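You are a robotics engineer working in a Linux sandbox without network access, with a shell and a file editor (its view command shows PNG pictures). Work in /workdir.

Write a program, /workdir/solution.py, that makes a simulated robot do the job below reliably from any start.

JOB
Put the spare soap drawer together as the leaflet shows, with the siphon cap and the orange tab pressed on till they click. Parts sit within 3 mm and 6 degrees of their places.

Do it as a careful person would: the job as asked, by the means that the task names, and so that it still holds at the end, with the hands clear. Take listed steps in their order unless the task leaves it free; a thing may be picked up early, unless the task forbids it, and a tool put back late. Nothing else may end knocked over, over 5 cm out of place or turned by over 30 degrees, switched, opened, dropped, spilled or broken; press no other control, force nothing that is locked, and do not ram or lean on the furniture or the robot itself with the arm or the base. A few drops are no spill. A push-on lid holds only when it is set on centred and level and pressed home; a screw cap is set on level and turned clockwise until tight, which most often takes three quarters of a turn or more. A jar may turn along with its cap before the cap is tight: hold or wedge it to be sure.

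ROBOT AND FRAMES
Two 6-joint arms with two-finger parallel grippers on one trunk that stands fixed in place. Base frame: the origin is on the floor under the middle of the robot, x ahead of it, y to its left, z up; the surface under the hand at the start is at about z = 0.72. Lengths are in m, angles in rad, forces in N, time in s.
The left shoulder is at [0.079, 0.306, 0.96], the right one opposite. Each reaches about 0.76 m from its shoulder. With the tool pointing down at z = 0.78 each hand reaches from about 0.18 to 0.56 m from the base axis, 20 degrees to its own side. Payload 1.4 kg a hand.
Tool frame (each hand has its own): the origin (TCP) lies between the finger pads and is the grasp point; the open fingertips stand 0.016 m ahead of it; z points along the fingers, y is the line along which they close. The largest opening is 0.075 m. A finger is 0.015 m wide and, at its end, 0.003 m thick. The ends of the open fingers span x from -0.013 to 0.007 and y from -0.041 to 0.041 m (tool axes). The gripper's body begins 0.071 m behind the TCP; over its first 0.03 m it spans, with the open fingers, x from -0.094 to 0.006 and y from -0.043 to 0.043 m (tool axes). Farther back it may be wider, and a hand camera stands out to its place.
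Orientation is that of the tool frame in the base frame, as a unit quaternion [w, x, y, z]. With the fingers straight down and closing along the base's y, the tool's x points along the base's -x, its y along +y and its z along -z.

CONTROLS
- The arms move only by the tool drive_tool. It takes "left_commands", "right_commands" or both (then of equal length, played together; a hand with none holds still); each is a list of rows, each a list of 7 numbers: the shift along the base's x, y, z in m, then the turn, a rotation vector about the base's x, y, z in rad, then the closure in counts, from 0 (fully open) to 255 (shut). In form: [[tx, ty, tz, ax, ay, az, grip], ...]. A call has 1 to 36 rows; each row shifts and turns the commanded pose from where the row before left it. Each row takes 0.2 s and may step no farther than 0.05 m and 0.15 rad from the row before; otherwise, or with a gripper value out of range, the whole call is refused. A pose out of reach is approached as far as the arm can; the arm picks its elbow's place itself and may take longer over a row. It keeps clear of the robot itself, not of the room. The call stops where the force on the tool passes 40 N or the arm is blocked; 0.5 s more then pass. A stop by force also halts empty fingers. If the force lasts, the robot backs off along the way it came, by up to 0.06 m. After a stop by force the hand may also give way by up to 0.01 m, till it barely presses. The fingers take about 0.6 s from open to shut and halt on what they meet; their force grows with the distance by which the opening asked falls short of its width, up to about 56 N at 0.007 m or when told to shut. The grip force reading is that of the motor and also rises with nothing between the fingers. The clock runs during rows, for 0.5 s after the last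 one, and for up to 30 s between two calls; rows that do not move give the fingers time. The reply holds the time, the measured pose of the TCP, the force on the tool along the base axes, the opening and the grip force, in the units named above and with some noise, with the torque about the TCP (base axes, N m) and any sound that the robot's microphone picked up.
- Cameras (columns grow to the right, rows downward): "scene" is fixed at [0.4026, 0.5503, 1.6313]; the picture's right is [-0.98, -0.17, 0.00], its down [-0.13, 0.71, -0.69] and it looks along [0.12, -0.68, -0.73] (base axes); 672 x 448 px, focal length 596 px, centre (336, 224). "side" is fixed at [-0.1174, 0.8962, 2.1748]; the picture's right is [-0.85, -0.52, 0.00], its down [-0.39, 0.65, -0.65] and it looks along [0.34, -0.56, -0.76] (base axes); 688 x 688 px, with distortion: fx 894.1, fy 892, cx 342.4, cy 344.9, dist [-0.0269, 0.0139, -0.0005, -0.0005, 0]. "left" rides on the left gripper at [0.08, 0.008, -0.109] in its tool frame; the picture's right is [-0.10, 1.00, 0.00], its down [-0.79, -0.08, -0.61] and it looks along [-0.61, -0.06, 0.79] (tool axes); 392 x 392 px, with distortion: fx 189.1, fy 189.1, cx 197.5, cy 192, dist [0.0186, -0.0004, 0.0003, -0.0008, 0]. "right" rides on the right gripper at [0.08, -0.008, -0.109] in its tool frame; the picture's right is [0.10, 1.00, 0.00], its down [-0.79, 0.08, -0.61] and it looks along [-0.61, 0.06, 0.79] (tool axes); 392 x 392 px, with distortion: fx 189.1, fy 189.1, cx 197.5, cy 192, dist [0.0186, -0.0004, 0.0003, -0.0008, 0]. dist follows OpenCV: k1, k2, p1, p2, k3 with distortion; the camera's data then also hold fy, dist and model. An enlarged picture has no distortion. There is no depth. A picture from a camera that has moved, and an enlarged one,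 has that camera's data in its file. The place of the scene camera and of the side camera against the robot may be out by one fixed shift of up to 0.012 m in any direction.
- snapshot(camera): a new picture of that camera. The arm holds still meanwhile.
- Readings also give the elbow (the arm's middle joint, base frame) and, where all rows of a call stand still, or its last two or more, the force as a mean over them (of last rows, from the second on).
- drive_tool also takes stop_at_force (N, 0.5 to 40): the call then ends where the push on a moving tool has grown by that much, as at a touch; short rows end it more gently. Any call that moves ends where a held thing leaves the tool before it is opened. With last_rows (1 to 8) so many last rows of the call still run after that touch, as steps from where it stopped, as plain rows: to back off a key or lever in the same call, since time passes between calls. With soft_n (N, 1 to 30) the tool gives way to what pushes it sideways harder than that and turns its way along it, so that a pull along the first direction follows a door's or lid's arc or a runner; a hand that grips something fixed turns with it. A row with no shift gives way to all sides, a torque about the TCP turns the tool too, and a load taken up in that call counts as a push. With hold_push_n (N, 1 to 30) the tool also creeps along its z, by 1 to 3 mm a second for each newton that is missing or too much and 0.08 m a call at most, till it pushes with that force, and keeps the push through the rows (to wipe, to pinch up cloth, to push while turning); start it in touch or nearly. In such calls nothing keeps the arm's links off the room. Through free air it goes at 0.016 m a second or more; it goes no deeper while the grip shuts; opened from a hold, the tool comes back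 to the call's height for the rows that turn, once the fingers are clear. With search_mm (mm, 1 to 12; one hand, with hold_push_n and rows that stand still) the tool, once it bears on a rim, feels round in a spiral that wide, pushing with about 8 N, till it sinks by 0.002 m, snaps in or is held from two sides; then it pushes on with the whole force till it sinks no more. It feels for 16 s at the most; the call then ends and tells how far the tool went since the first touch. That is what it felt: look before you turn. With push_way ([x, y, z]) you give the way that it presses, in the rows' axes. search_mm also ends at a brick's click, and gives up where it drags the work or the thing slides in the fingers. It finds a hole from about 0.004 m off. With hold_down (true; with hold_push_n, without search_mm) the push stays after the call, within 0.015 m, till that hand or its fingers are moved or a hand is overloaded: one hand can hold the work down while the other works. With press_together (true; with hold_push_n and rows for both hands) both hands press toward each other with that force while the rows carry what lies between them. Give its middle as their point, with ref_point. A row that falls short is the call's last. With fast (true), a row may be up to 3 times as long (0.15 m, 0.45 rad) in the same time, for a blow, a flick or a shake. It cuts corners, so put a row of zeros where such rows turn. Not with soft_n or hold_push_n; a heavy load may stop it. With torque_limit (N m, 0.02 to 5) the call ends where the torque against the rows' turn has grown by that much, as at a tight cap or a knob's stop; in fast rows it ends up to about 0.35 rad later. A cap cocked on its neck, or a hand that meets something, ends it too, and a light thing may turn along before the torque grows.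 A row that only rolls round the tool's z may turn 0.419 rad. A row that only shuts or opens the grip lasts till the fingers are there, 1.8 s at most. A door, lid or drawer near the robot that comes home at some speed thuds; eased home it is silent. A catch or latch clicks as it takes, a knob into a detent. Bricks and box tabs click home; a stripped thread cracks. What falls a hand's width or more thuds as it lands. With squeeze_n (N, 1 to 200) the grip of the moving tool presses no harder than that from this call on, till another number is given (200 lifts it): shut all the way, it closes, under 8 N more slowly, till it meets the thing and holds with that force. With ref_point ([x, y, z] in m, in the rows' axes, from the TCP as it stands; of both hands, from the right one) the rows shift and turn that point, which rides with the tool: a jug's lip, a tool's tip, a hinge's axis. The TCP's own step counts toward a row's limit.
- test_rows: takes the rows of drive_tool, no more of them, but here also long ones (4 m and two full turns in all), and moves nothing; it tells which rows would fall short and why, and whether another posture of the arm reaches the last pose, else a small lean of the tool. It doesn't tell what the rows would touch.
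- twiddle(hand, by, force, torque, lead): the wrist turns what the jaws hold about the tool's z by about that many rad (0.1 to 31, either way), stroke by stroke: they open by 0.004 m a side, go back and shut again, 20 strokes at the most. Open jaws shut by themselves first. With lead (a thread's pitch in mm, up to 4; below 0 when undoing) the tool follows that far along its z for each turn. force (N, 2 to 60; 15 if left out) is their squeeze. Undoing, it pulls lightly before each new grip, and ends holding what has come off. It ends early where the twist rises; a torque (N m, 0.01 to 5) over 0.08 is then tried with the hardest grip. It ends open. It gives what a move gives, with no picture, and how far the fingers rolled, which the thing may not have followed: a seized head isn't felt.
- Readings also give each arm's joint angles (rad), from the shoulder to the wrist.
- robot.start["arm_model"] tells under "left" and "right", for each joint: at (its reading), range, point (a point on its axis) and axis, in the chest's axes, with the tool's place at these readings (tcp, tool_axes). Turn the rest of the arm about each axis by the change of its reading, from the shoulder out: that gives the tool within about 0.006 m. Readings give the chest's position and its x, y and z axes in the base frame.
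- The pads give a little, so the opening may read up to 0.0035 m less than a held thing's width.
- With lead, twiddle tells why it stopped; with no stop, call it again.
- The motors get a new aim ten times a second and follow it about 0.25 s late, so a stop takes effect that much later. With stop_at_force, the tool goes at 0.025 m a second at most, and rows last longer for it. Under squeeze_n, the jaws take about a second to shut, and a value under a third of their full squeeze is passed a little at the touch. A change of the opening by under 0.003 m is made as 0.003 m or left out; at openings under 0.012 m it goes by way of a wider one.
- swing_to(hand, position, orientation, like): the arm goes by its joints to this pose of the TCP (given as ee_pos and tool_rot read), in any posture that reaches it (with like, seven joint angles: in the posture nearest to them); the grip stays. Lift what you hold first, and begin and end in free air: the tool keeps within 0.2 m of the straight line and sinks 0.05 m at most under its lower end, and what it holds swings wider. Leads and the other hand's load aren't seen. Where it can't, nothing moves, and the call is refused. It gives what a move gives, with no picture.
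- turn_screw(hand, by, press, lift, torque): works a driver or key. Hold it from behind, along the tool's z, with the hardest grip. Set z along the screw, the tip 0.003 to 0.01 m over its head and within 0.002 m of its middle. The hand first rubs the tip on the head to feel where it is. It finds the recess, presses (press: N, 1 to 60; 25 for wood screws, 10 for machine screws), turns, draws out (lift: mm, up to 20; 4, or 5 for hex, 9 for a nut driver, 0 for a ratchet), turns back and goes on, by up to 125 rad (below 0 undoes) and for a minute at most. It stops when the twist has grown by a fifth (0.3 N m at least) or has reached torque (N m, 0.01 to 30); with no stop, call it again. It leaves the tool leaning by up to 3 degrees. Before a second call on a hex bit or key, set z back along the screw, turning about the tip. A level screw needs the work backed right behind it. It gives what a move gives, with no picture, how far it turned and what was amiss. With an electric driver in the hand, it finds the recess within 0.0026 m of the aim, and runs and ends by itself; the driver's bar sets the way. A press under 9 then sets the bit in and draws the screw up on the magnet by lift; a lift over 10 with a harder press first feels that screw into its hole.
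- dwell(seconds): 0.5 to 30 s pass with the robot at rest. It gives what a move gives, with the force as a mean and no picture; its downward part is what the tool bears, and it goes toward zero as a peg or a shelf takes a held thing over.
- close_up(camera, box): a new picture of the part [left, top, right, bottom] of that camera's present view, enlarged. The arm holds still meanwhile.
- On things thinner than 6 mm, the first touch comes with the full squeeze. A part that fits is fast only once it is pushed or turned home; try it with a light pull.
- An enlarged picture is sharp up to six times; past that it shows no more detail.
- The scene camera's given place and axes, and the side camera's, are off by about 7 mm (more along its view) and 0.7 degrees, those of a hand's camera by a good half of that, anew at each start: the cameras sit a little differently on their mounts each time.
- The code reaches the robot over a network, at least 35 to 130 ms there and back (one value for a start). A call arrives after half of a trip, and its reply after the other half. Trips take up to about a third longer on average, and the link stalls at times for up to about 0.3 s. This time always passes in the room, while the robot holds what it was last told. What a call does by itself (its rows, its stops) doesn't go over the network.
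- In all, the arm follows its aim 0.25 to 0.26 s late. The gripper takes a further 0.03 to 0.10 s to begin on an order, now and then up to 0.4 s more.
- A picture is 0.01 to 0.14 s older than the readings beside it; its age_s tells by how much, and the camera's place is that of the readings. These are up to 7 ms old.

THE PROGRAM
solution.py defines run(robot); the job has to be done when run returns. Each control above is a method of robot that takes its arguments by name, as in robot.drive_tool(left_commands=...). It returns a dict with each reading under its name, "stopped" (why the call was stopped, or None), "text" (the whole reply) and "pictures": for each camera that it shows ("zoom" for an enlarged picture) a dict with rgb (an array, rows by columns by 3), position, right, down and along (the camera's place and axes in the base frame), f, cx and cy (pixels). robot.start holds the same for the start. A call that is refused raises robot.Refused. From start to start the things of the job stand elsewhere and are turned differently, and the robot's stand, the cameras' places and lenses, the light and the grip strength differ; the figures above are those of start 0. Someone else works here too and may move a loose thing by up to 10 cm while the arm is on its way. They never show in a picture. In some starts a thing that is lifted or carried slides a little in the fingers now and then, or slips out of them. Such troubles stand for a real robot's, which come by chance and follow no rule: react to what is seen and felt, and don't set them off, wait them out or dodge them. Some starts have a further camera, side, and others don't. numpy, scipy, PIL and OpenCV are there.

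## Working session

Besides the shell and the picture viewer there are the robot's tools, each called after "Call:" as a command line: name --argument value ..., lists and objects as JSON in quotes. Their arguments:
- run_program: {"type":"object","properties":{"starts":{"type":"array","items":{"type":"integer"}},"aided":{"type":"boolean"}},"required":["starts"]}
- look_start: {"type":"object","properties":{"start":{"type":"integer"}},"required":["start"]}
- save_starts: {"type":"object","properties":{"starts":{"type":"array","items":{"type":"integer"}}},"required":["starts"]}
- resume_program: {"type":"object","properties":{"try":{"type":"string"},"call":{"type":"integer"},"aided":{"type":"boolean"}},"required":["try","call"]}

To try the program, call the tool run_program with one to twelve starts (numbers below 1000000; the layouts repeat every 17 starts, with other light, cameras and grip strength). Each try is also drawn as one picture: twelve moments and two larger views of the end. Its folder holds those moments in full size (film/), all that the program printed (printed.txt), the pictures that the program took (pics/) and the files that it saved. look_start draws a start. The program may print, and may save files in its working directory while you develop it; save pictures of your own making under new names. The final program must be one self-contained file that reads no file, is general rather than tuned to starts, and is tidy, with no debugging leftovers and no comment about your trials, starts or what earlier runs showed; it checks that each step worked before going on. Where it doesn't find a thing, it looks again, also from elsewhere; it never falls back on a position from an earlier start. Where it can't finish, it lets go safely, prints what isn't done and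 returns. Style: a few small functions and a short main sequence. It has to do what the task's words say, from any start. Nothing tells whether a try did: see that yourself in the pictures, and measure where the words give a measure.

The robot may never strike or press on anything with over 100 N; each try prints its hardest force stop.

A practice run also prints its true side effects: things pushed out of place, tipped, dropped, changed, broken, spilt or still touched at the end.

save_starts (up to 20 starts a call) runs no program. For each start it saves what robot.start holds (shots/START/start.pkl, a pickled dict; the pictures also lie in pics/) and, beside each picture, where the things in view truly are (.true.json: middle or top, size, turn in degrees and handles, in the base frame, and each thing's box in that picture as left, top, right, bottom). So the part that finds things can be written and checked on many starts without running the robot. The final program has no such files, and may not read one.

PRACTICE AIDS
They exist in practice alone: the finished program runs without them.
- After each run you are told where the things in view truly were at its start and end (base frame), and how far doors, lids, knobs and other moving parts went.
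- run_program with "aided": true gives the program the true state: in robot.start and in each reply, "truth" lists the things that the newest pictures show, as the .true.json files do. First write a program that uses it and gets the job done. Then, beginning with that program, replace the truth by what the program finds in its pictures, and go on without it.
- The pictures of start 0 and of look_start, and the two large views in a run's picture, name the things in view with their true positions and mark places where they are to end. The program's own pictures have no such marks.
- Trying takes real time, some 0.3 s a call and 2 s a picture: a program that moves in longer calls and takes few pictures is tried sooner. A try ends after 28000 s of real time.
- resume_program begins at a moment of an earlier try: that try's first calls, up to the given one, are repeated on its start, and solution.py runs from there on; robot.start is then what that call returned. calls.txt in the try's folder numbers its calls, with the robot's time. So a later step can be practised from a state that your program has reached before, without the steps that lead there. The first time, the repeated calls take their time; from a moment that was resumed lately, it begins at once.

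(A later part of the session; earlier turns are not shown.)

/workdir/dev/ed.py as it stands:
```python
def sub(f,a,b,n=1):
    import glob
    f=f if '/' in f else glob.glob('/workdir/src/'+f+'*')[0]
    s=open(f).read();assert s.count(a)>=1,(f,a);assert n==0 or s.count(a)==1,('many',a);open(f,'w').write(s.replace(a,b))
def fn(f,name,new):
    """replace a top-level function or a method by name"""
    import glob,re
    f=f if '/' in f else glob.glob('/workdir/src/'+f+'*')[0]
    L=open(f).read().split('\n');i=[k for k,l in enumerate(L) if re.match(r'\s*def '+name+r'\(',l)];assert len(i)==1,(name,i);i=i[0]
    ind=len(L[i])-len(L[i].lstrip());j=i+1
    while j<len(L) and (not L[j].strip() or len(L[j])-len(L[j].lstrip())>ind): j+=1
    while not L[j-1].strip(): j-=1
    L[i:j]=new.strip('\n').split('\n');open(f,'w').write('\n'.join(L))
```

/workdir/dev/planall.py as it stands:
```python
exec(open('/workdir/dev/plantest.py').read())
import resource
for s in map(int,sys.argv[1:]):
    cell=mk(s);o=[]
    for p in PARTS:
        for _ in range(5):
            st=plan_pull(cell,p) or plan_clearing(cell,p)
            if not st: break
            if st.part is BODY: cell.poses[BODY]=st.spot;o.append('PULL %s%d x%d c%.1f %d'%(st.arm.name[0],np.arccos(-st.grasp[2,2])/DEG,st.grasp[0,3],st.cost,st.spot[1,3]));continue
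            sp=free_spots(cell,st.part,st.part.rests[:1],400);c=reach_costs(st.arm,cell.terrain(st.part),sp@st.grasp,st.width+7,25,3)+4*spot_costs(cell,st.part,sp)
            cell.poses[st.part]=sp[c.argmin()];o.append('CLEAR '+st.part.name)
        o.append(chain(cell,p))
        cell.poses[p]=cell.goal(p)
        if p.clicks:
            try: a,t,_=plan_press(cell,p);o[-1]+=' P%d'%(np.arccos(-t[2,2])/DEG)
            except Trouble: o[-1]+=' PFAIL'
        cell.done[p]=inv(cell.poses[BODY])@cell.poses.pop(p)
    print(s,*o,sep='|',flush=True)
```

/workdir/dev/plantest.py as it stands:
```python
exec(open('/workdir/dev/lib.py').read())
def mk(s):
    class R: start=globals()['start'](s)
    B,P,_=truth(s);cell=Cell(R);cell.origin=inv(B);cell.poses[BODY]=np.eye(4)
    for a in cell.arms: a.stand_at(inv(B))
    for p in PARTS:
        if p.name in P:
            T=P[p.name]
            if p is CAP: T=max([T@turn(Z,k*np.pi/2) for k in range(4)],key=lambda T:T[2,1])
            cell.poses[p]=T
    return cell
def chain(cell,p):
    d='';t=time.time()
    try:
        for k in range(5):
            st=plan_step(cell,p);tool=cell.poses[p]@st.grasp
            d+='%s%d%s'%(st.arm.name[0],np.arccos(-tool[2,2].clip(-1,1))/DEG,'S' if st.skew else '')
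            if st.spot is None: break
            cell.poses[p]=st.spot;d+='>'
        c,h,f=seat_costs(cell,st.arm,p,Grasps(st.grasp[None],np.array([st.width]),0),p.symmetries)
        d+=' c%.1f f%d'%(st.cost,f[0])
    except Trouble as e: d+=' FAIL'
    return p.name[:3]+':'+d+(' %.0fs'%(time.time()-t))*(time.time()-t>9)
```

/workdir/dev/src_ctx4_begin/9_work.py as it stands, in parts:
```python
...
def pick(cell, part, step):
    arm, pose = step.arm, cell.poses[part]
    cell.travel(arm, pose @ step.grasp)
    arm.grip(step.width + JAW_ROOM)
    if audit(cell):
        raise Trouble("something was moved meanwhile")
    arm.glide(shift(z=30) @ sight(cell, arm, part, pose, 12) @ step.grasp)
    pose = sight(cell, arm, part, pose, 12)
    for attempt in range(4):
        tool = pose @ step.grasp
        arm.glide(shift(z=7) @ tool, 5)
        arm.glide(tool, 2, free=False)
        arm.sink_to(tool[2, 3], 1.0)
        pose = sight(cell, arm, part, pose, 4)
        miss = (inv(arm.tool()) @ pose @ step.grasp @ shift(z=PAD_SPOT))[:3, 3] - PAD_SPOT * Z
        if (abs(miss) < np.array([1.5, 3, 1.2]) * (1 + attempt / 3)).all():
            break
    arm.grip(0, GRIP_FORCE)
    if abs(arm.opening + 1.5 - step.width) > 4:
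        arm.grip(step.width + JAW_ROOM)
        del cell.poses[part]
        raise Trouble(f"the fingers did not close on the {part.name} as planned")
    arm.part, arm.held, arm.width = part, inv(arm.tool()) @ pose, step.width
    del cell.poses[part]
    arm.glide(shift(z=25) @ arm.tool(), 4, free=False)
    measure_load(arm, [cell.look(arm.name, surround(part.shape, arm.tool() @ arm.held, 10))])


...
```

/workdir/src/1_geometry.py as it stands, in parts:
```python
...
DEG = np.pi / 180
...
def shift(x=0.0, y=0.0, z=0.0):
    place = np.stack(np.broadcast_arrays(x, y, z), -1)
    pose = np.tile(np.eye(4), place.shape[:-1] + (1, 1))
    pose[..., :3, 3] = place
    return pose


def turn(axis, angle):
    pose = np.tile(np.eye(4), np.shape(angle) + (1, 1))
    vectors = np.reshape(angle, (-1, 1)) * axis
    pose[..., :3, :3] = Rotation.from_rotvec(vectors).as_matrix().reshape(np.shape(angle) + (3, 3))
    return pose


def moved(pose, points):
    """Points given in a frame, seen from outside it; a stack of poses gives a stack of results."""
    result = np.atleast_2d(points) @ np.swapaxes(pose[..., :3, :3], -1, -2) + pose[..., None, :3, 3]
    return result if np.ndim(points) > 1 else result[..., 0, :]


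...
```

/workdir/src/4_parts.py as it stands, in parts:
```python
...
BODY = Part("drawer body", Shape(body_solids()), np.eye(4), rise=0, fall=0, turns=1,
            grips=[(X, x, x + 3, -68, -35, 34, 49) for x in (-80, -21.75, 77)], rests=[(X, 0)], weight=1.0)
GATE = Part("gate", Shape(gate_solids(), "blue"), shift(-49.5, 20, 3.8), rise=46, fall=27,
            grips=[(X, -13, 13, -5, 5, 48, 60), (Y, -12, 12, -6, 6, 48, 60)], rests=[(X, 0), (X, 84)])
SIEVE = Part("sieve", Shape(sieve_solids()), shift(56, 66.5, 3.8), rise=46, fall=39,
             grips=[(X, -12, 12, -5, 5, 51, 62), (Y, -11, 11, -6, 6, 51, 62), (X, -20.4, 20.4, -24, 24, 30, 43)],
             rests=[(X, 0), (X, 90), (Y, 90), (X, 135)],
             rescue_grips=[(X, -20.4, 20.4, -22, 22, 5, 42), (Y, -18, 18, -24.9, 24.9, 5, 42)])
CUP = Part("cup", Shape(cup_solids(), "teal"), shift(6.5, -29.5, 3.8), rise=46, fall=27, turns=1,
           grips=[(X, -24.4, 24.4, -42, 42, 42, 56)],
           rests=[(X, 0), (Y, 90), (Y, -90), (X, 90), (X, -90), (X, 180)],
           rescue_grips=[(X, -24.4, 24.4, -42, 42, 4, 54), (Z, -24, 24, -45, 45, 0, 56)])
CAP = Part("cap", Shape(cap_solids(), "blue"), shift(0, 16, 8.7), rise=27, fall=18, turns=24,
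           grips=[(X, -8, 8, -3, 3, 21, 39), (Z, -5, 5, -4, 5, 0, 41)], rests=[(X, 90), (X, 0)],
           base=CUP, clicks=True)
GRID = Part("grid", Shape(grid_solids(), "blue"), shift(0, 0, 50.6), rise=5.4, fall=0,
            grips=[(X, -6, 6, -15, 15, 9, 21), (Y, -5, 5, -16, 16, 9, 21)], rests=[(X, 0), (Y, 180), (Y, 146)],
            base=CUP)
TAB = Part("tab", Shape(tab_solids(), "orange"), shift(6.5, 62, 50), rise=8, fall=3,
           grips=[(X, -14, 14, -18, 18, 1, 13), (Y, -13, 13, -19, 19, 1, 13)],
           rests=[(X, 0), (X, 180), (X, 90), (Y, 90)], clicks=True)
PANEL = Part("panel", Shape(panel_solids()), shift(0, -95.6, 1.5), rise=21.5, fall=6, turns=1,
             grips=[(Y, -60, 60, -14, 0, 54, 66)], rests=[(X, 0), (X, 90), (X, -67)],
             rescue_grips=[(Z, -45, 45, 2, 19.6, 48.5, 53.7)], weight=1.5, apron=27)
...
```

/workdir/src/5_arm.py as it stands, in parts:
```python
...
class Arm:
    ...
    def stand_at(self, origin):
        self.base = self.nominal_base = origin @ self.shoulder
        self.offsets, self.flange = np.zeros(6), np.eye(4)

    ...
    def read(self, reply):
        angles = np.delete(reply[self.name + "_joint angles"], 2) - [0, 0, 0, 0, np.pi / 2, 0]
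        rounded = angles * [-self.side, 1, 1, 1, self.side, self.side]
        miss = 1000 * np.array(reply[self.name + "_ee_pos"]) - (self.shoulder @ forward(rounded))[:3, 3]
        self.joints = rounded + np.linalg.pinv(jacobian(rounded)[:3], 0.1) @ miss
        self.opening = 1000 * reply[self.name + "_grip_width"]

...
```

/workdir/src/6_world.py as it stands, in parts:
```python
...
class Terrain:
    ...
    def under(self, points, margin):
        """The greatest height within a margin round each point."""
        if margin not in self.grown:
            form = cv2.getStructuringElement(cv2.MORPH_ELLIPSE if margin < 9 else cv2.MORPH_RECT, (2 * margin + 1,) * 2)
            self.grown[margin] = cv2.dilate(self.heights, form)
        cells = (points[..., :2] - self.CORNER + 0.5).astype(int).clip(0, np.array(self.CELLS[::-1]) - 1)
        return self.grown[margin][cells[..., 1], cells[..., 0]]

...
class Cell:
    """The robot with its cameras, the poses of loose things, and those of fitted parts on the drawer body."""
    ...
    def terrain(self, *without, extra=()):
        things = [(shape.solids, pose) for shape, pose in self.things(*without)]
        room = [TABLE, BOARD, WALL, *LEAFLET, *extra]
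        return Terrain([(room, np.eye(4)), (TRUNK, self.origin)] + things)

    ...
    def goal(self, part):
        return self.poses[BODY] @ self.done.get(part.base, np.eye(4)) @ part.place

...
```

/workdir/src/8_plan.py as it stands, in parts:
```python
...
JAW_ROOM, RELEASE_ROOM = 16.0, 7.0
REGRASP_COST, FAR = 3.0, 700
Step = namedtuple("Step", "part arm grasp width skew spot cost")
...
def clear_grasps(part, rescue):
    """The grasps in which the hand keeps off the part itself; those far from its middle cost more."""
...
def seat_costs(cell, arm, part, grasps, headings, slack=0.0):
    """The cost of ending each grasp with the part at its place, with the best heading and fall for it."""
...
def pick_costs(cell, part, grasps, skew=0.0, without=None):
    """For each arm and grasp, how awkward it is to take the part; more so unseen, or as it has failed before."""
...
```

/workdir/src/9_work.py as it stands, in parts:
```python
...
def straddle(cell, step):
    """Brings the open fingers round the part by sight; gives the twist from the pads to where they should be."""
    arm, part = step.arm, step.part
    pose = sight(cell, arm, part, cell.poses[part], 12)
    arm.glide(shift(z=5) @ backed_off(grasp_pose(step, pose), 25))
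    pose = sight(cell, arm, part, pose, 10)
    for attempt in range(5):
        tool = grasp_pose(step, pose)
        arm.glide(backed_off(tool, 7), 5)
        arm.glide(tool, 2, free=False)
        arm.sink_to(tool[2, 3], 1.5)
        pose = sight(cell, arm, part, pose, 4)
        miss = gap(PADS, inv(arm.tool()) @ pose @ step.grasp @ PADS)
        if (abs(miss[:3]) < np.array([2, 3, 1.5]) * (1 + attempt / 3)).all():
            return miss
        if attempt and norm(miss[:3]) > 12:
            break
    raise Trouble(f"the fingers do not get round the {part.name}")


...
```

```bash
cd /workdir && python3 - <<'P'
exec(open('dev/ed.py').read())
sub('8','REGRASP_COST, FAR = 3.0, 700','REGRASP_COST, FAR = 3.0, 680')
sub('9','for attempt in range(5):\n        tool = grasp_pose','for attempt in range(4):\n        tool = grasp_pose')
sub('dev/plantest.py','def mk(s):\n','''def mkrand(s):
    class R: start=globals()['start'](0)
    r=np.random.default_rng(s);cell=Cell(R);B=shift(r.uniform(515,695),r.uniform(-215,130),729)@turn(Z,r.uniform(-104,-76)*DEG)
    cell.origin=inv(B);cell.poses[BODY]=np.eye(4);cell.poses[GATE]=shift(-220,-170)@turn(Z,90*DEG)
    for a in cell.arms: a.stand_at(inv(B))
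    for p,x0,x1 in((PANEL,-385,-100),(CUP,-30,405),(GRID,100,435),(SIEVE,-385,-85),(TAB,-30,300),(CAP,-145,415)):
        t=cell.terrain()
        while True:
            T=shift(r.uniform(x0,x1),r.uniform(-238 if p in(TAB,CAP) else -220,20))@turn(Z,r.uniform(0,7))@p.rests[0]
            if t.under(moved(T,p.shape.points),7).max()<=0: break
        cell.poses[p]=T
    return cell
def mk(s):
    if s>=100: return mkrand(s)
''')
P
export OMP_NUM_THREADS=1 OPENBLAS_NUM_THREADS=1; (timeout 560 python3 dev/planall.py 4 10 6 $(seq 100 2 130) > /tmp/a.txt 2>&1 &  timeout 560 python3 dev/planall.py 3 16 12 $(seq 101 2 130) > /tmp/b.txt 2>&1; wait); cat /tmp/a.txt /tmp/b.txt | sed -e 's/ [0-9]*s\([| ]\)/\1/g' -e 's/ f[0-9]*//g'
```

```text
4|gat:l23 c1.3|sie:l45 c5.4|cup:r44 c2.4|cap:r21>r35 c4.4 P12|gri:r41 c2.3|tab:l27 c2.4 P25|pan:l2 c2.5
10|gat:l32 c2.4|sie:l50 c3.9|cup:r0>r14 c2.0|cap:r14>r23 c4.2 P14|gri:r21 c2.2|tab:r30 c2.4 P26|pan:l6 c2.7
6|gat:r36 c2.4|sie:r35 c2.7|cup:r12 c2.0|cap:r23 c4.2 P12|gri:r8 c3.3|tab:r42 c3.0 P26|pan:l8 c6.5
100|PULL l41 x-20 c2.0 -70|gat:l48 c2.9|sie:l57 c4.6|cup:r48S c2.5|cap:r0>r23 c4.2 P30|gri:r51 c2.8|tab:r50 c2.9 P43|PULL r32 x78 c6.0 0|pan:l66>r66 c3.2
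102|gat:l39 c1.5|sie:r39 c2.7|cup:r21 c2.1|cap:r35 c4.2 P20|gri:r29 c2.4|tab:r39 c2.5 P35|pan:l15 c2.6
104|gat:l48 c7.6|PULL l39 x-20 c2.0 -35|CLEAR panel|PULL l30 x-20 c1.9 -70|sie:l57 c3.7|cup:r50 c3.3|cap:r26>r35 c4.2 P28|gri:r41 c2.5|tab:r26>l50 c2.8 P44|PULL l32 x-78 c6.0 0|pan:l6>r66 c3.2
106|gat:r59 c5.9|PULL r36 x-20 c1.9 -70|sie:l69>r53 c3.1|cup:r23 c2.2|cap:r39 c5.9 P21|gri:r21 c2.0|tab:r39 c2.6 P38|PULL r26 x78 c6.0 0|pan:r15>r42 c3.5
108|PULL l41 x-20 c2.0 -50|gat:l50 c2.8|sie:l57 c4.6|cup:r5>r44 c2.4|cap:l17 c7.8 P33|gri:r41 c2.4|CLEAR tab|PULL l26 x-78 c6.0 -70|tab:l50 c2.8 P44|PULL r36 x78 c6.0 0|pan: FAIL
110|PULL r48 x-20 c2.0 -70|gat:l54 c2.4|sie:l44>r50 c2.9|cup:r68S c3.0|cap:r39>r23 c4.5 P29|gri:r50>r30 c2.1|tab:r48 c2.7 P42|PULL r36 x78 c6.0 0|pan:l65 c3.2
112|gat:l23 c1.3|sie:l45 c2.8|cup:r0>r32 c2.2|cap:r21 c4.5 P14|gri:r30 c2.1|tab:r50 c2.8 P27|pan:l5 c2.5
114|gat:r53 c2.4|sie:r48 c2.9|cup:r59 c2.6|cap:r23 c4.4 P28|gri:r26 c2.1|tab:r48 c2.7 P41|pan:r66 c3.3
116|gat:l23 c1.3|sie:l57 c2.1|cup:r0>r36 c2.3|cap:r21 c5.5 P14|gri:r32 c2.2|tab:l32 c2.4 P28|pan:l6 c2.5
118|gat:l59 c2.6|PULL l32 x-20 c1.9 -70|sie:l50 c2.9|cup:l44 c2.4|cap:l56 c7.5 P24|gri:r59 c5.1|tab:r36>l41 c2.6 P38|PULL l32 x-78 c6.0 0|pan: FAIL
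120|gat:r53 c2.4|sie:r50 c3.0|cup:r48S c3.3|cap:r41 c8.7 P31|gri:r30 c2.1|tab:r50 c2.8 P41|pan:l65>r15 c2.9
122|gat:r59 c2.6|sie:r54 c3.1|cup:r32 c2.2|cap:r8>r35 c4.4 P32|gri:r32 c2.1|tab:r50 c2.8 P41|pan:l68>r66 c3.2
124|gat:l54 c2.4|PULL l36 x-20 c1.9 -50|CLEAR panel|CLEAR panel|CLEAR grid|PULL l26 x-20 c1.9 -70|sie:l59 c4.7|cup:l57S c7.3|cap:r23 c5.2 P27|gri:r32 c2.2|tab:r44S>l50 c2.8 P39|PULL l26 x-78 c6.0 0|pan:l6>l36 c3.3
126|gat:l15 c1.7|sie:l30 c2.6|cup:r0>l6 c2.0|cap:r0>r23 c4.2 P11|gri:l6 c1.4|tab:l32 c2.5 P21|pan:l0 c2.4
128|gat:r59 c2.6|sie:r50 c3.0|cup:r36 c2.3|cap:r30>r35 c4.4 P33|gri:r32 c2.2|tab:r50 c3.9 P42|pan:l72 c4.8
3|gat:l29 c1.4|sie:l0>l62 c2.5|cup:r17 c2.4|cap:r21 c4.9 P18|gri:r17 c2.0|tab:r35 c2.5 P30|pan:l5 c2.5
16|gat:l42 c2.0|sie:l48 c2.9|cup:r30 c2.2|cap:r2>r23 c4.2 P17|gri:r27 c2.2|tab:r0>l36 c2.5 P32|pan:l5 c3.9
12|gat:l35 c1.6|sie:l50 c2.9|cup:r11>r30 c2.2|cap:r20 c4.4 P18|gri:r26 c2.1|tab:r0>l36 c2.5 P29|pan:l5 c2.5
101|PULL r39 x-20 c2.0 -70|gat:r50 c2.6|sie:r45 c2.8|cup:r65S c3.1|cap:r53 c6.4 P26|gri:r50 c2.5|tab:r50>r44 c2.6 P39|PULL r32 x78 c6.0 0|pan:l65 c3.2
103|gat:r36 c2.4|sie:r30 c2.6|cup:r14 c2.1|cap:r35 c5.5 P14|gri:r12 c1.5|tab:r30 c2.4 P27|pan:l65 c3.2
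105|gat:l53 c2.4|sie:l26>l50 c3.0|cup:l0>l30 c2.2|cap:l21>l41 c4.2 P26|gri:l42 c2.6|tab:l48 c2.7 P38|pan:l12 c3.1
107|gat:l59 c2.6|sie:l27>r53 c3.3|cup:l44 c2.6|cap:r21>r23 c4.4 P32|gri:r32 c2.2|tab:r50 c3.1 P43|pan:l65 c3.2
109|gat:l36 c3.6|PULL l21 x-20 c1.9 -55|sie:l51 c3.1|cup:r21>r36 c2.6|cap:r35 c4.8 P19|gri:r32 c2.2|tab:l36 c2.5 P33|PULL l21 x-78 c5.9 0|pan:l17 c2.8
111|gat:r39 c1.5|sie:r26 c2.9|cup:r6 c2.0|cap:r14>r35 c4.2 P11|gri:r5 c1.4|tab:r24 c2.2 P23|pan:l65 c3.2
113|gat:r23 c1.9|sie:r39 c1.5|cup:r0>r6 c2.0|cap:r35 c4.2 P11|gri:r3 c1.4|tab:r17 c2.1 P18|pan:r26 c3.2
115|gat:l59 c2.7|PULL l39 x-20 c2.0 -55|sie:l59 c5.3|cup:r30 c2.2|cap:r48 c5.4 P28|gri:r36 c2.7|tab:r48 c2.4 P40|PULL l30 x-78 c6.0 0|pan:l42 c3.5
117|gat:r53 c2.4|PULL r30 x-20 c1.9 -70|sie:r48 c2.9|cup:r36>r17 c2.1|cap:r50 c7.4 P19|gri:r17 c2.0|tab:r54 c6.2 P36|PULL r26 x78 c6.0 0|pan:r65>l69 c4.0
119|gat:l54 c5.6|sie: FAIL|cup:r0>r57 c2.6|cap: FAIL P39|gri:r71 c2.3|PULL l36 x-78 c6.0 -70|tab:r35>l53 c4.0 P44|PULL l36 x-78 c6.0 0|pan:l51 c4.3
121|gat:r53 c2.4|sie:r54 c3.1|cup:r30 c2.2|cap:r21 c4.8 P24|gri:r41 c2.3|tab:r48 c6.3 P36|pan:l15>r6 c2.6
123|gat:r53 c2.4|sie:r48 c2.9|cup:r30 c2.2|cap:r14>r35 c4.4 P25|gri:r54 c3.7|tab:r41 c2.1 P41|pan:r66 c3.2
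125|PULL r48 x-20 c2.0 -70|gat:l45 c4.1|sie:l36>r50 c2.9|cup:r36>r30 c2.2|cap:r39 c4.2 P26|gri:r50 c2.7|tab:r47 c2.1 P36|PULL r30 x78 c6.0 0|pan:l66>r66 c3.2
127|gat:r23 c2.1|sie:r48 c2.9|cup:r6 c2.0|cap:r0>l23 c4.2 P11|gri:r5 c1.4|tab:r21 c2.2 P20|pan:l65 c3.2
129|gat:r36 c2.4|sie:r39 c2.7|cup:r27>r17 c2.1|cap:r62 c5.9 P17|gri:r48 c2.4|tab:r36 c2.5 P33|pan:r27 c3.9
```

```bash
cd /workdir && python3 - <<'P'
exec(open('dev/plantest.py').read())
for s,p in((108,PANEL),(118,PANEL),(119,SIEVE),(119,CAP)):
    c=mk(s);B=inv(c.origin);print(s,p.name,'body',B[:2,3].round(),'yaw',round(np.arctan2(B[1,0],B[0,0])/DEG),{q.name[:3]:tuple(moved(T,q.shape.middle)[:2].round().astype(int).tolist()) for q,T in c.poses.items()},'base',(B@c.poses[p])[:2,3].round(),'yaw',round(np.arctan2(*(B@c.poses[p])[1::-1,0])/DEG))
    g=clear_grasps(p,False);print('  pick',[round(pick_costs(c,p,g,k*DEG).min(),1) for k in(0,12,-12,24,-24,36,-36)],'seat',[seat_costs(c,a,p,g,p.symmetries)[0].min().round(1) for a in c.arms] if p is not CAP else '',[round(norm((c.goal(p)-a.base)[:2,3])) for a in c.arms],'without',{o.name[:3]:round(pick_costs(c,p,g,0,o).min(),1) for o in c.poses if o is not p})
P
```

```text
108 panel body [669.   3.] yaw -101 {'dra': (0, 0), 'gat': (-220, -170), 'pan': (-249, -5), 'cup': (239, -92), 'gri': (337, -16), 'sie': (-140, -136), 'tab': (18, -179), 'cap': (-82, -171)} base [713. 248.] yaw 76
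  pick [np.float64(inf), np.float64(inf), np.float64(inf), np.float64(inf), np.float64(inf), np.float64(inf), np.float64(3.3)] seat [np.float64(inf), np.float64(0.3)] [586, 607] without {'dra': np.float64(inf), 'gat': np.float64(inf), 'cup': np.float64(inf), 'gri': np.float64(inf), 'sie': np.float64(inf), 'tab': np.float64(inf), 'cap': np.float64(inf)}
118 panel body [683. 108.] yaw -96 {'dra': (0, 0), 'gat': (-220, -170), 'pan': (-193, 3), 'cup': (351, -202), 'gri': (304, -99), 'sie': (-137, -63), 'tab': (249, -19), 'cap': (193, -117)} base [709. 300.] yaw 79
  pick [np.float64(inf), np.float64(inf), np.float64(inf), np.float64(inf), np.float64(inf), np.float64(inf), np.float64(4.7)] seat [np.float64(inf), np.float64(0.5)] [558, 674] without {'dra': np.float64(inf), 'gat': np.float64(inf), 'cup': np.float64(inf), 'gri': np.float64(inf), 'sie': np.float64(inf), 'tab': np.float64(inf), 'cap': np.float64(inf)}
119 sieve body [687.  38.] yaw -81 {'dra': (0, 0), 'gat': (-220, -170), 'pan': (-344, -38), 'cup': (215, -216), 'gri': (427, -188), 'sie': (-277, -189), 'tab': (299, -50), 'cap': (100, 13)} base [457. 281.] yaw -9
  pick [np.float64(0.7), np.float64(0.7), np.float64(0.7), np.float64(0.7), np.float64(0.7), np.float64(0.7), np.float64(0.7)] seat [np.float64(inf), np.float64(inf)] [766, 760] without {'dra': np.float64(0.7), 'gat': np.float64(0.7), 'pan': np.float64(0.7), 'cup': np.float64(0.7), 'gri': np.float64(0.7), 'tab': np.float64(0.7), 'cap': np.float64(0.7)}
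119 cap body [687.  38.] yaw -81 {'dra': (0, 0), 'gat': (-220, -170), 'pan': (-344, -38), 'cup': (215, -216), 'gri': (427, -188), 'sie': (-277, -189), 'tab': (299, -50), 'cap': (100, 13)} base [735. -64.] yaw -103
  pick [np.float64(inf), np.float64(inf), np.float64(inf), np.float64(inf), np.float64(inf), np.float64(inf), np.float64(inf)] seat  [693, 727] without {'dra': np.float64(inf), 'gat': np.float64(inf), 'pan': np.float64(inf), 'cup': np.float64(inf), 'gri': np.float64(inf), 'sie': np.float64(inf), 'tab': np.float64(inf)}
```

```bash
cd /workdir && cat build.sh && wc -l src/*.py && cat src/8_plan.py
```

```text
#!/bin/bash
cd /workdir; python3 - "$@" <<'P'
import glob,sys
fs=sorted(glob.glob('src/*.py'))+sys.argv[1:]
open('solution.py','w').write('\n\n'.join(open(f).read() for f in fs))
P
   74 src/1_geometry.py
  158 src/2_shapes.py
  238 src/3_vision.py
   83 src/4_parts.py
  303 src/5_arm.py
  242 src/6_world.py
  208 src/7_find.py
  206 src/8_plan.py
  397 src/9_work.py
 1909 total
# ---------------------------------------------------------------- planning

JAW_ROOM, RELEASE_ROOM = 16.0, 7.0
REGRASP_COST, FAR = 3.0, 680
Step = namedtuple("Step", "part arm grasp width skew spot cost")


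@lru_cache(None)
def clear_grasps(part, rescue):
    """The grasps in which the hand keeps off the part itself; those far from its middle cost more."""
    found = []
    for grip in [*part.grips, *part.rescue_grips * rescue]:
        grasps = grasps_on(*grip)
        hulls = np.vstack([hand_hull(round(grasps.widths[0] + room), side) for room, side in ((5, 1), (JAW_ROOM, -1))])
        for points in np.array_split(hulls, 20):
            spots, clear = moved(grasps.poses, points), True
            for solid in part.shape.solids:
                clear &= ~((spots > solid.corners.min(0) - 2.6) & (spots < solid.corners.max(0) + 2.6)).all(2).any(1)
            grasps = some(grasps, clear)
        middle = moved(inv(grasps.poses @ PADS), part.shape.middle)
        depth = moved(inv(grasps.poses), part.shape.corners)[..., 2].min(1)
        costs = grasps.costs + part.weight * norm(middle, axis=1) / 40
        found.append(some(grasps._replace(costs=costs), (depth > -50) | (part in (BODY, PANEL))))
    return Grasps(*map(np.concatenate, zip(*found)))


def reach_costs(arm, terrain, tools, openings, lift, slack=0.0):
    """How awkward it is to put the tool at these poses and to lift it from there; inf where it cannot."""
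    costs = arm.strain(tools, 0.06 - 0.015 * slack) + 0.8 * (1 + tools[..., 2, 2])
    costs[tools[..., 2, 2] > 0.1] = np.inf
    openings = np.broadcast_to(np.minimum(openings, 75), costs.shape)
    for opening in np.unique(openings):
        chosen = np.isfinite(costs) & (openings == opening)
        tightness = terrain.tightness(tools[chosen], hand_hull(round(opening), arm.side), slack)
        costs[chosen] += np.where(arm.room(shift(z=lift) @ tools[chosen]) > 0.02, tightness, np.inf)
    return costs


def seat_costs(cell, arm, part, grasps, headings, slack=0.0):
    """The cost of ending each grasp with the part at its place, with the best heading and fall for it."""
    falls = np.linspace(0, part.fall + slack, 1 + int((part.fall + slack) / 3))
    terrain, tools = cell.terrain(part), (cell.goal(part) @ headings)[:, None] @ grasps.poses
    costs, fall = np.full(tools.shape[:2], np.inf), np.zeros(tools.shape[:2])
    able = tools[..., 2, 2] < 0.1
    costs[able] = arm.strain(shift(z=part.rise + part.apron + 10) @ tools[able], 0.06 - 0.015 * slack) / 2
    able = np.isfinite(costs)
    openings = np.broadcast_to(grasps.widths + RELEASE_ROOM, able.shape)[able]
    ends = reach_costs(arm, terrain, shift(z=falls)[:, None] @ tools[able], openings, 0, slack) + falls[:, None] / 15
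    costs[able] += ends.min(0)
    fall[able] = falls[ends.argmin(0)]
    best = costs.argmin(0)
    return costs.min(0), headings[best], fall[best, np.arange(len(best))]


def swivelled(tools, angle):
    """Tool poses turned about the upright through the finger pads."""
    pads = shift(*np.moveaxis((tools @ PADS)[..., :3, 3], -1, 0))
    return pads @ turn(Z, angle) @ inv(pads) @ tools


def varied(grasps, costs):
    """The cheapest grasp of each kind of approach."""
    order = np.argsort(costs)[:np.isfinite(costs).sum()]
    kinds = np.round(grasps.poses[order, :3, 1:3] * 7).reshape(-1, 6)
    return order[np.unique(kinds, axis=0, return_index=True)[1]]


def spot_costs(cell, part, spots):
    """How badly each pose suits for setting the part down: inf unless it is on the board with room around it."""
    terrain, points = cell.terrain(part), moved(spots, part.shape.points[::9])
    foot = moved(spots, part.shape.corners)[..., 2].min(1)
    free = (terrain.under(points, 1).min(1) == 0) & (terrain.under(points, 16).max(1) == 0) & (abs(foot) < 0.1)
    brink = (abs(points[..., :2] - [0, -60]) - [320, 70]).max((1, 2)).clip(0) / 100
    crowded = (terrain.under(points, 70).max(1) > 20) | (abs(points[..., 0]).min(1) < 100)
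    topples = (spots[:, 2, 2] > 0.9) & (part is GATE)
    sooner = [cell.poses[other][:3, 3] for other in PARTS[:PARTS.index(part)] if other in cell.poses]
    in_the_way = sum((200 - norm(points - place, axis=2).min(1)).clip(0) / 100 for place in sooner[:1])
    return np.where(free, brink + 0.5 * crowded + 20 * topples + in_the_way, np.inf)


def free_spots(cell, part, rests, count):
    """Poses in which the part can be set down, many of them at the board's front edge."""
    found = []
    for rest in rests:
        x, y, yaw = cell.rng.uniform([-400, -280, -np.pi], [400, 90, np.pi], (8 * count, 3)).T
        outline = moved(turn(Z, yaw) @ rest, part.shape.corners)
        spots = shift(x, np.maximum(y, -226 + 30 * (part is CAP) - outline[..., 1].min(1))) @ turn(Z, yaw) @ rest
        found.append(spots[spot_costs(cell, part, spots) < np.inf][:count])
    return np.concatenate(found)


def grounded(part, pose):
    """The pose with the part's lowest point on the board, if it is about there."""
    foot = moved(pose, part.shape.corners)[:, 2].min()
    return shift(z=-foot * (abs(foot) < 4.5)) @ pose


def pick_costs(cell, part, grasps, skew=0.0, without=None):
    """For each arm and grasp, how awkward it is to take the part; more so unseen, or as it has failed before."""
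    pose, terrain = grounded(part, cell.poses[part]), cell.terrain(part, without)
    tools, middle = swivelled(pose @ grasps.poses, skew), moved(pose, part.shape.middle)
    failures = sum(norm(gap(tool, tools) / np.repeat([8, 0.25], 3), axis=1) < 1 for tool in cell.failed_grasps)
    return np.array([grasps.costs + 2 * failures + 3 * terrain.hides(middle, (tools @ arm.mount)[:, :3, 3])
                     + reach_costs(arm, terrain, tools, grasps.widths + JAW_ROOM, 35) for arm in cell.arms])


def sure_seat_costs(cell, arm, part, grasps):
    """Seat costs that also count how it would go if the part swung a little in the jaws."""
    costs = seat_costs(cell, arm, part, grasps, part.symmetries)[0]
    able = some(grasps, costs < np.inf)
    for swing in DEG * np.array([-10, -5, 5, 10] if part is GATE else [-5, 5]):
        swung = able._replace(poses=able.poses @ twisted(PADS, [0, 0, 0, 0, swing, 0]))
        costs[costs < np.inf] += 1.2 * (seat_costs(cell, arm, part, swung, part.symmetries, 3)[0] > 7)
    return costs


def plan_move(cell, part, pose):
    """The step that takes a part in the easiest way that also suits this pose for it, if there is one."""
    grasps = clear_grasps(part, part.tipped(cell.poses[part]))
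    costs = pick_costs(cell, part, grasps) + [arm.strain(pose @ grasps.poses) for arm in cell.arms]
    side, k = np.unravel_index(costs.argmin(), costs.shape)
    if costs.min() < np.inf:
        return Step(part, cell.arms[side], grasps.poses[k], grasps.widths[k], 0, pose, costs.min())


def plan_pull(cell, part):
    """Frees the drawer body's way and draws it nearer if the part's place is too far; and back before the panel."""
    body = cell.poses[BODY]
    if part is PANEL and norm(body[:2, 3]) > 18:
        return plan_move(cell, BODY, np.eye(4))
    if body[1, 3] < -50 or min(norm((cell.goal(part) - arm.base)[:2, 3]) for arm in cell.arms) < FAR:
        return None
    way = shift(y=np.arange(-20, -73 - body[1, 3], -5)) @ body
    for other, pose in cell.poses.items():
        if other is not BODY:
            way = way[Terrain([(other.shape.solids, pose)]).clearance(way, BODY.shape.points, 7) > 0]
            if len(way) == 0:
                return plan_move(cell, other, shift(z=30) @ pose)
    return plan_move(cell, BODY, way[-1])


def plan_clearing(cell, part):
    """The step that takes a neighbour away if the part is much harder to get at for it."""
    grasps = clear_grasps(part, part.tipped(cell.poses[part]))
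    cost = min(pick_costs(cell, part, grasps).min(), 99)
    for other, pose in cell.poses.items():
        if cost > 4 and other not in (part, BODY) and pick_costs(cell, part, grasps, 0, other).min() < cost - 2.5:
            return plan_move(cell, other, shift(z=30) @ pose)


def plan_step(cell, part):
    """The next pick and place. A part that is out of reach squarely is taken askew and swivels in the jaws."""
    grasps = clear_grasps(part, part.tipped(cell.poses[part]))
    seats = np.array([sure_seat_costs(cell, arm, part, grasps) for arm in cell.arms])
    for skew in DEG * np.array([0, 12, -12, 24, -24]):
        picks = pick_costs(cell, part, grasps, skew)
        costs, spots = picks + seats, np.full(seats.shape, None)
        if costs.min() > picks.min() + seats.min() + REGRASP_COST:
            add_detours(cell, part, grasps, picks, seats, costs, spots)
        side, k = np.unravel_index(costs.argmin(), costs.shape)
        if costs.min() < np.inf:
            return Step(part, cell.arms[side], grasps.poses[k], grasps.widths[k], skew, spots[side, k], costs.min())
    raise Trouble(f"no hand gets the {part.name} to its place")


def add_detours(cell, part, grasps, picks, seats, costs, first_spots):
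    """Enters in `costs` and `first_spots` where it pays to set the part down, once or more, and take it anew."""
    tipped, terrain = part.tipped(cell.poses[part]), cell.terrain(part)
    rests = part.rests[1:] if part is GATE else part.rests[:None if tipped else 1]
    spots = free_spots(cell, part, rests, 200 if tipped else 600)
    chosen = []
    for rest in rests:
        tips = moved(rest @ grasps.poses, [(x, 0, FINGER[-1, 0]) for x in FINGER[-1, 1:3]])[..., 2].min(1)
        lying_costs = grasps.costs + np.where(tips > 1.7, 3 / tips.clip(1.2, 8) ** 1.5, np.inf)
        chosen += [varied(grasps, row + lying_costs) for row in [*picks, *seats, *[0] * tipped]]
    chosen = np.unique(np.concatenate(chosen))
    poses, openings = grasps.poses[chosen], grasps.widths[chosen] + JAW_ROOM
    holds = np.array([np.vstack([reach_costs(arm, terrain, batch[:, None] @ poses, openings, 35, slack=-0.5)
                                 for batch in np.array_split(spots, 30)]) for arm in cell.arms])
    onward, stops = seats[:, chosen], REGRASP_COST + spot_costs(cell, part, spots)
    for _ in range(4):
        from_spot = (holds + grasps.costs[chosen] + onward[:, None]).min((0, 2))
        via = holds + (from_spot + stops)[:, None]
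        onward = np.minimum(onward, via.min(1))
    for side, k in zip(*np.nonzero(onward < seats[:, chosen])):
        costs[side, chosen[k]] = picks[side, chosen[k]] + onward[side, k]
        first_spots[side, chosen[k]] = spots[via[side, :, k].argmin()]


def plan_press(cell, part):
    """How shut fingers best bear on the middle of a part's top: arm, tool pose on the part, touching point."""
    top = moved(cell.poses[part], [0, 0, part.shape.corners[:, 2].max()])
    heading, tilt, roll = cell.rng.uniform([-np.pi, 0, -np.pi], [np.pi, 80 * DEG, np.pi], (40000, 3)).T
    tools = shift(*top) @ turn(Z, heading) @ turn(X, tilt) @ turn(Z, roll) @ TOOL_DOWN @ shift(z=-FINGER[-1, 0])
    corners = moved(tools, [(x, y, FINGER[-1, 0]) for x in FINGER[-1, 1:3] for y in (-3, 3)])
    sunk = top[2] - corners[..., 2]
    weights = np.exp(2 * (sunk - sunk.max(1, keepdims=True)))[..., None]
    touch = (corners * weights).sum(1) / weights.sum(1)
    tools = shift(top[0] - touch[:, 0], top[1] - touch[:, 1], sunk.max(1)) @ tools
    terrain, levers = cell.terrain(part), norm((tools @ inv(WRIST_TO_TOOL))[:, :2, 3] - top[:2], axis=1)
    costs = np.array([reach_costs(arm, terrain, shift(z=-3) @ tools, 0, 25) for arm in cell.arms])
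    costs += tilt ** 2 / 2 + (levers / 110) ** 2
    side, k = np.unravel_index(costs.argmin(), costs.shape)
    if costs.min() == np.inf:
        raise Trouble(f"no hand gets at the top of the {part.name}")
    return cell.arms[side], inv(cell.poses[part]) @ tools[k], inv(tools[k]) @ shift(*top)
```

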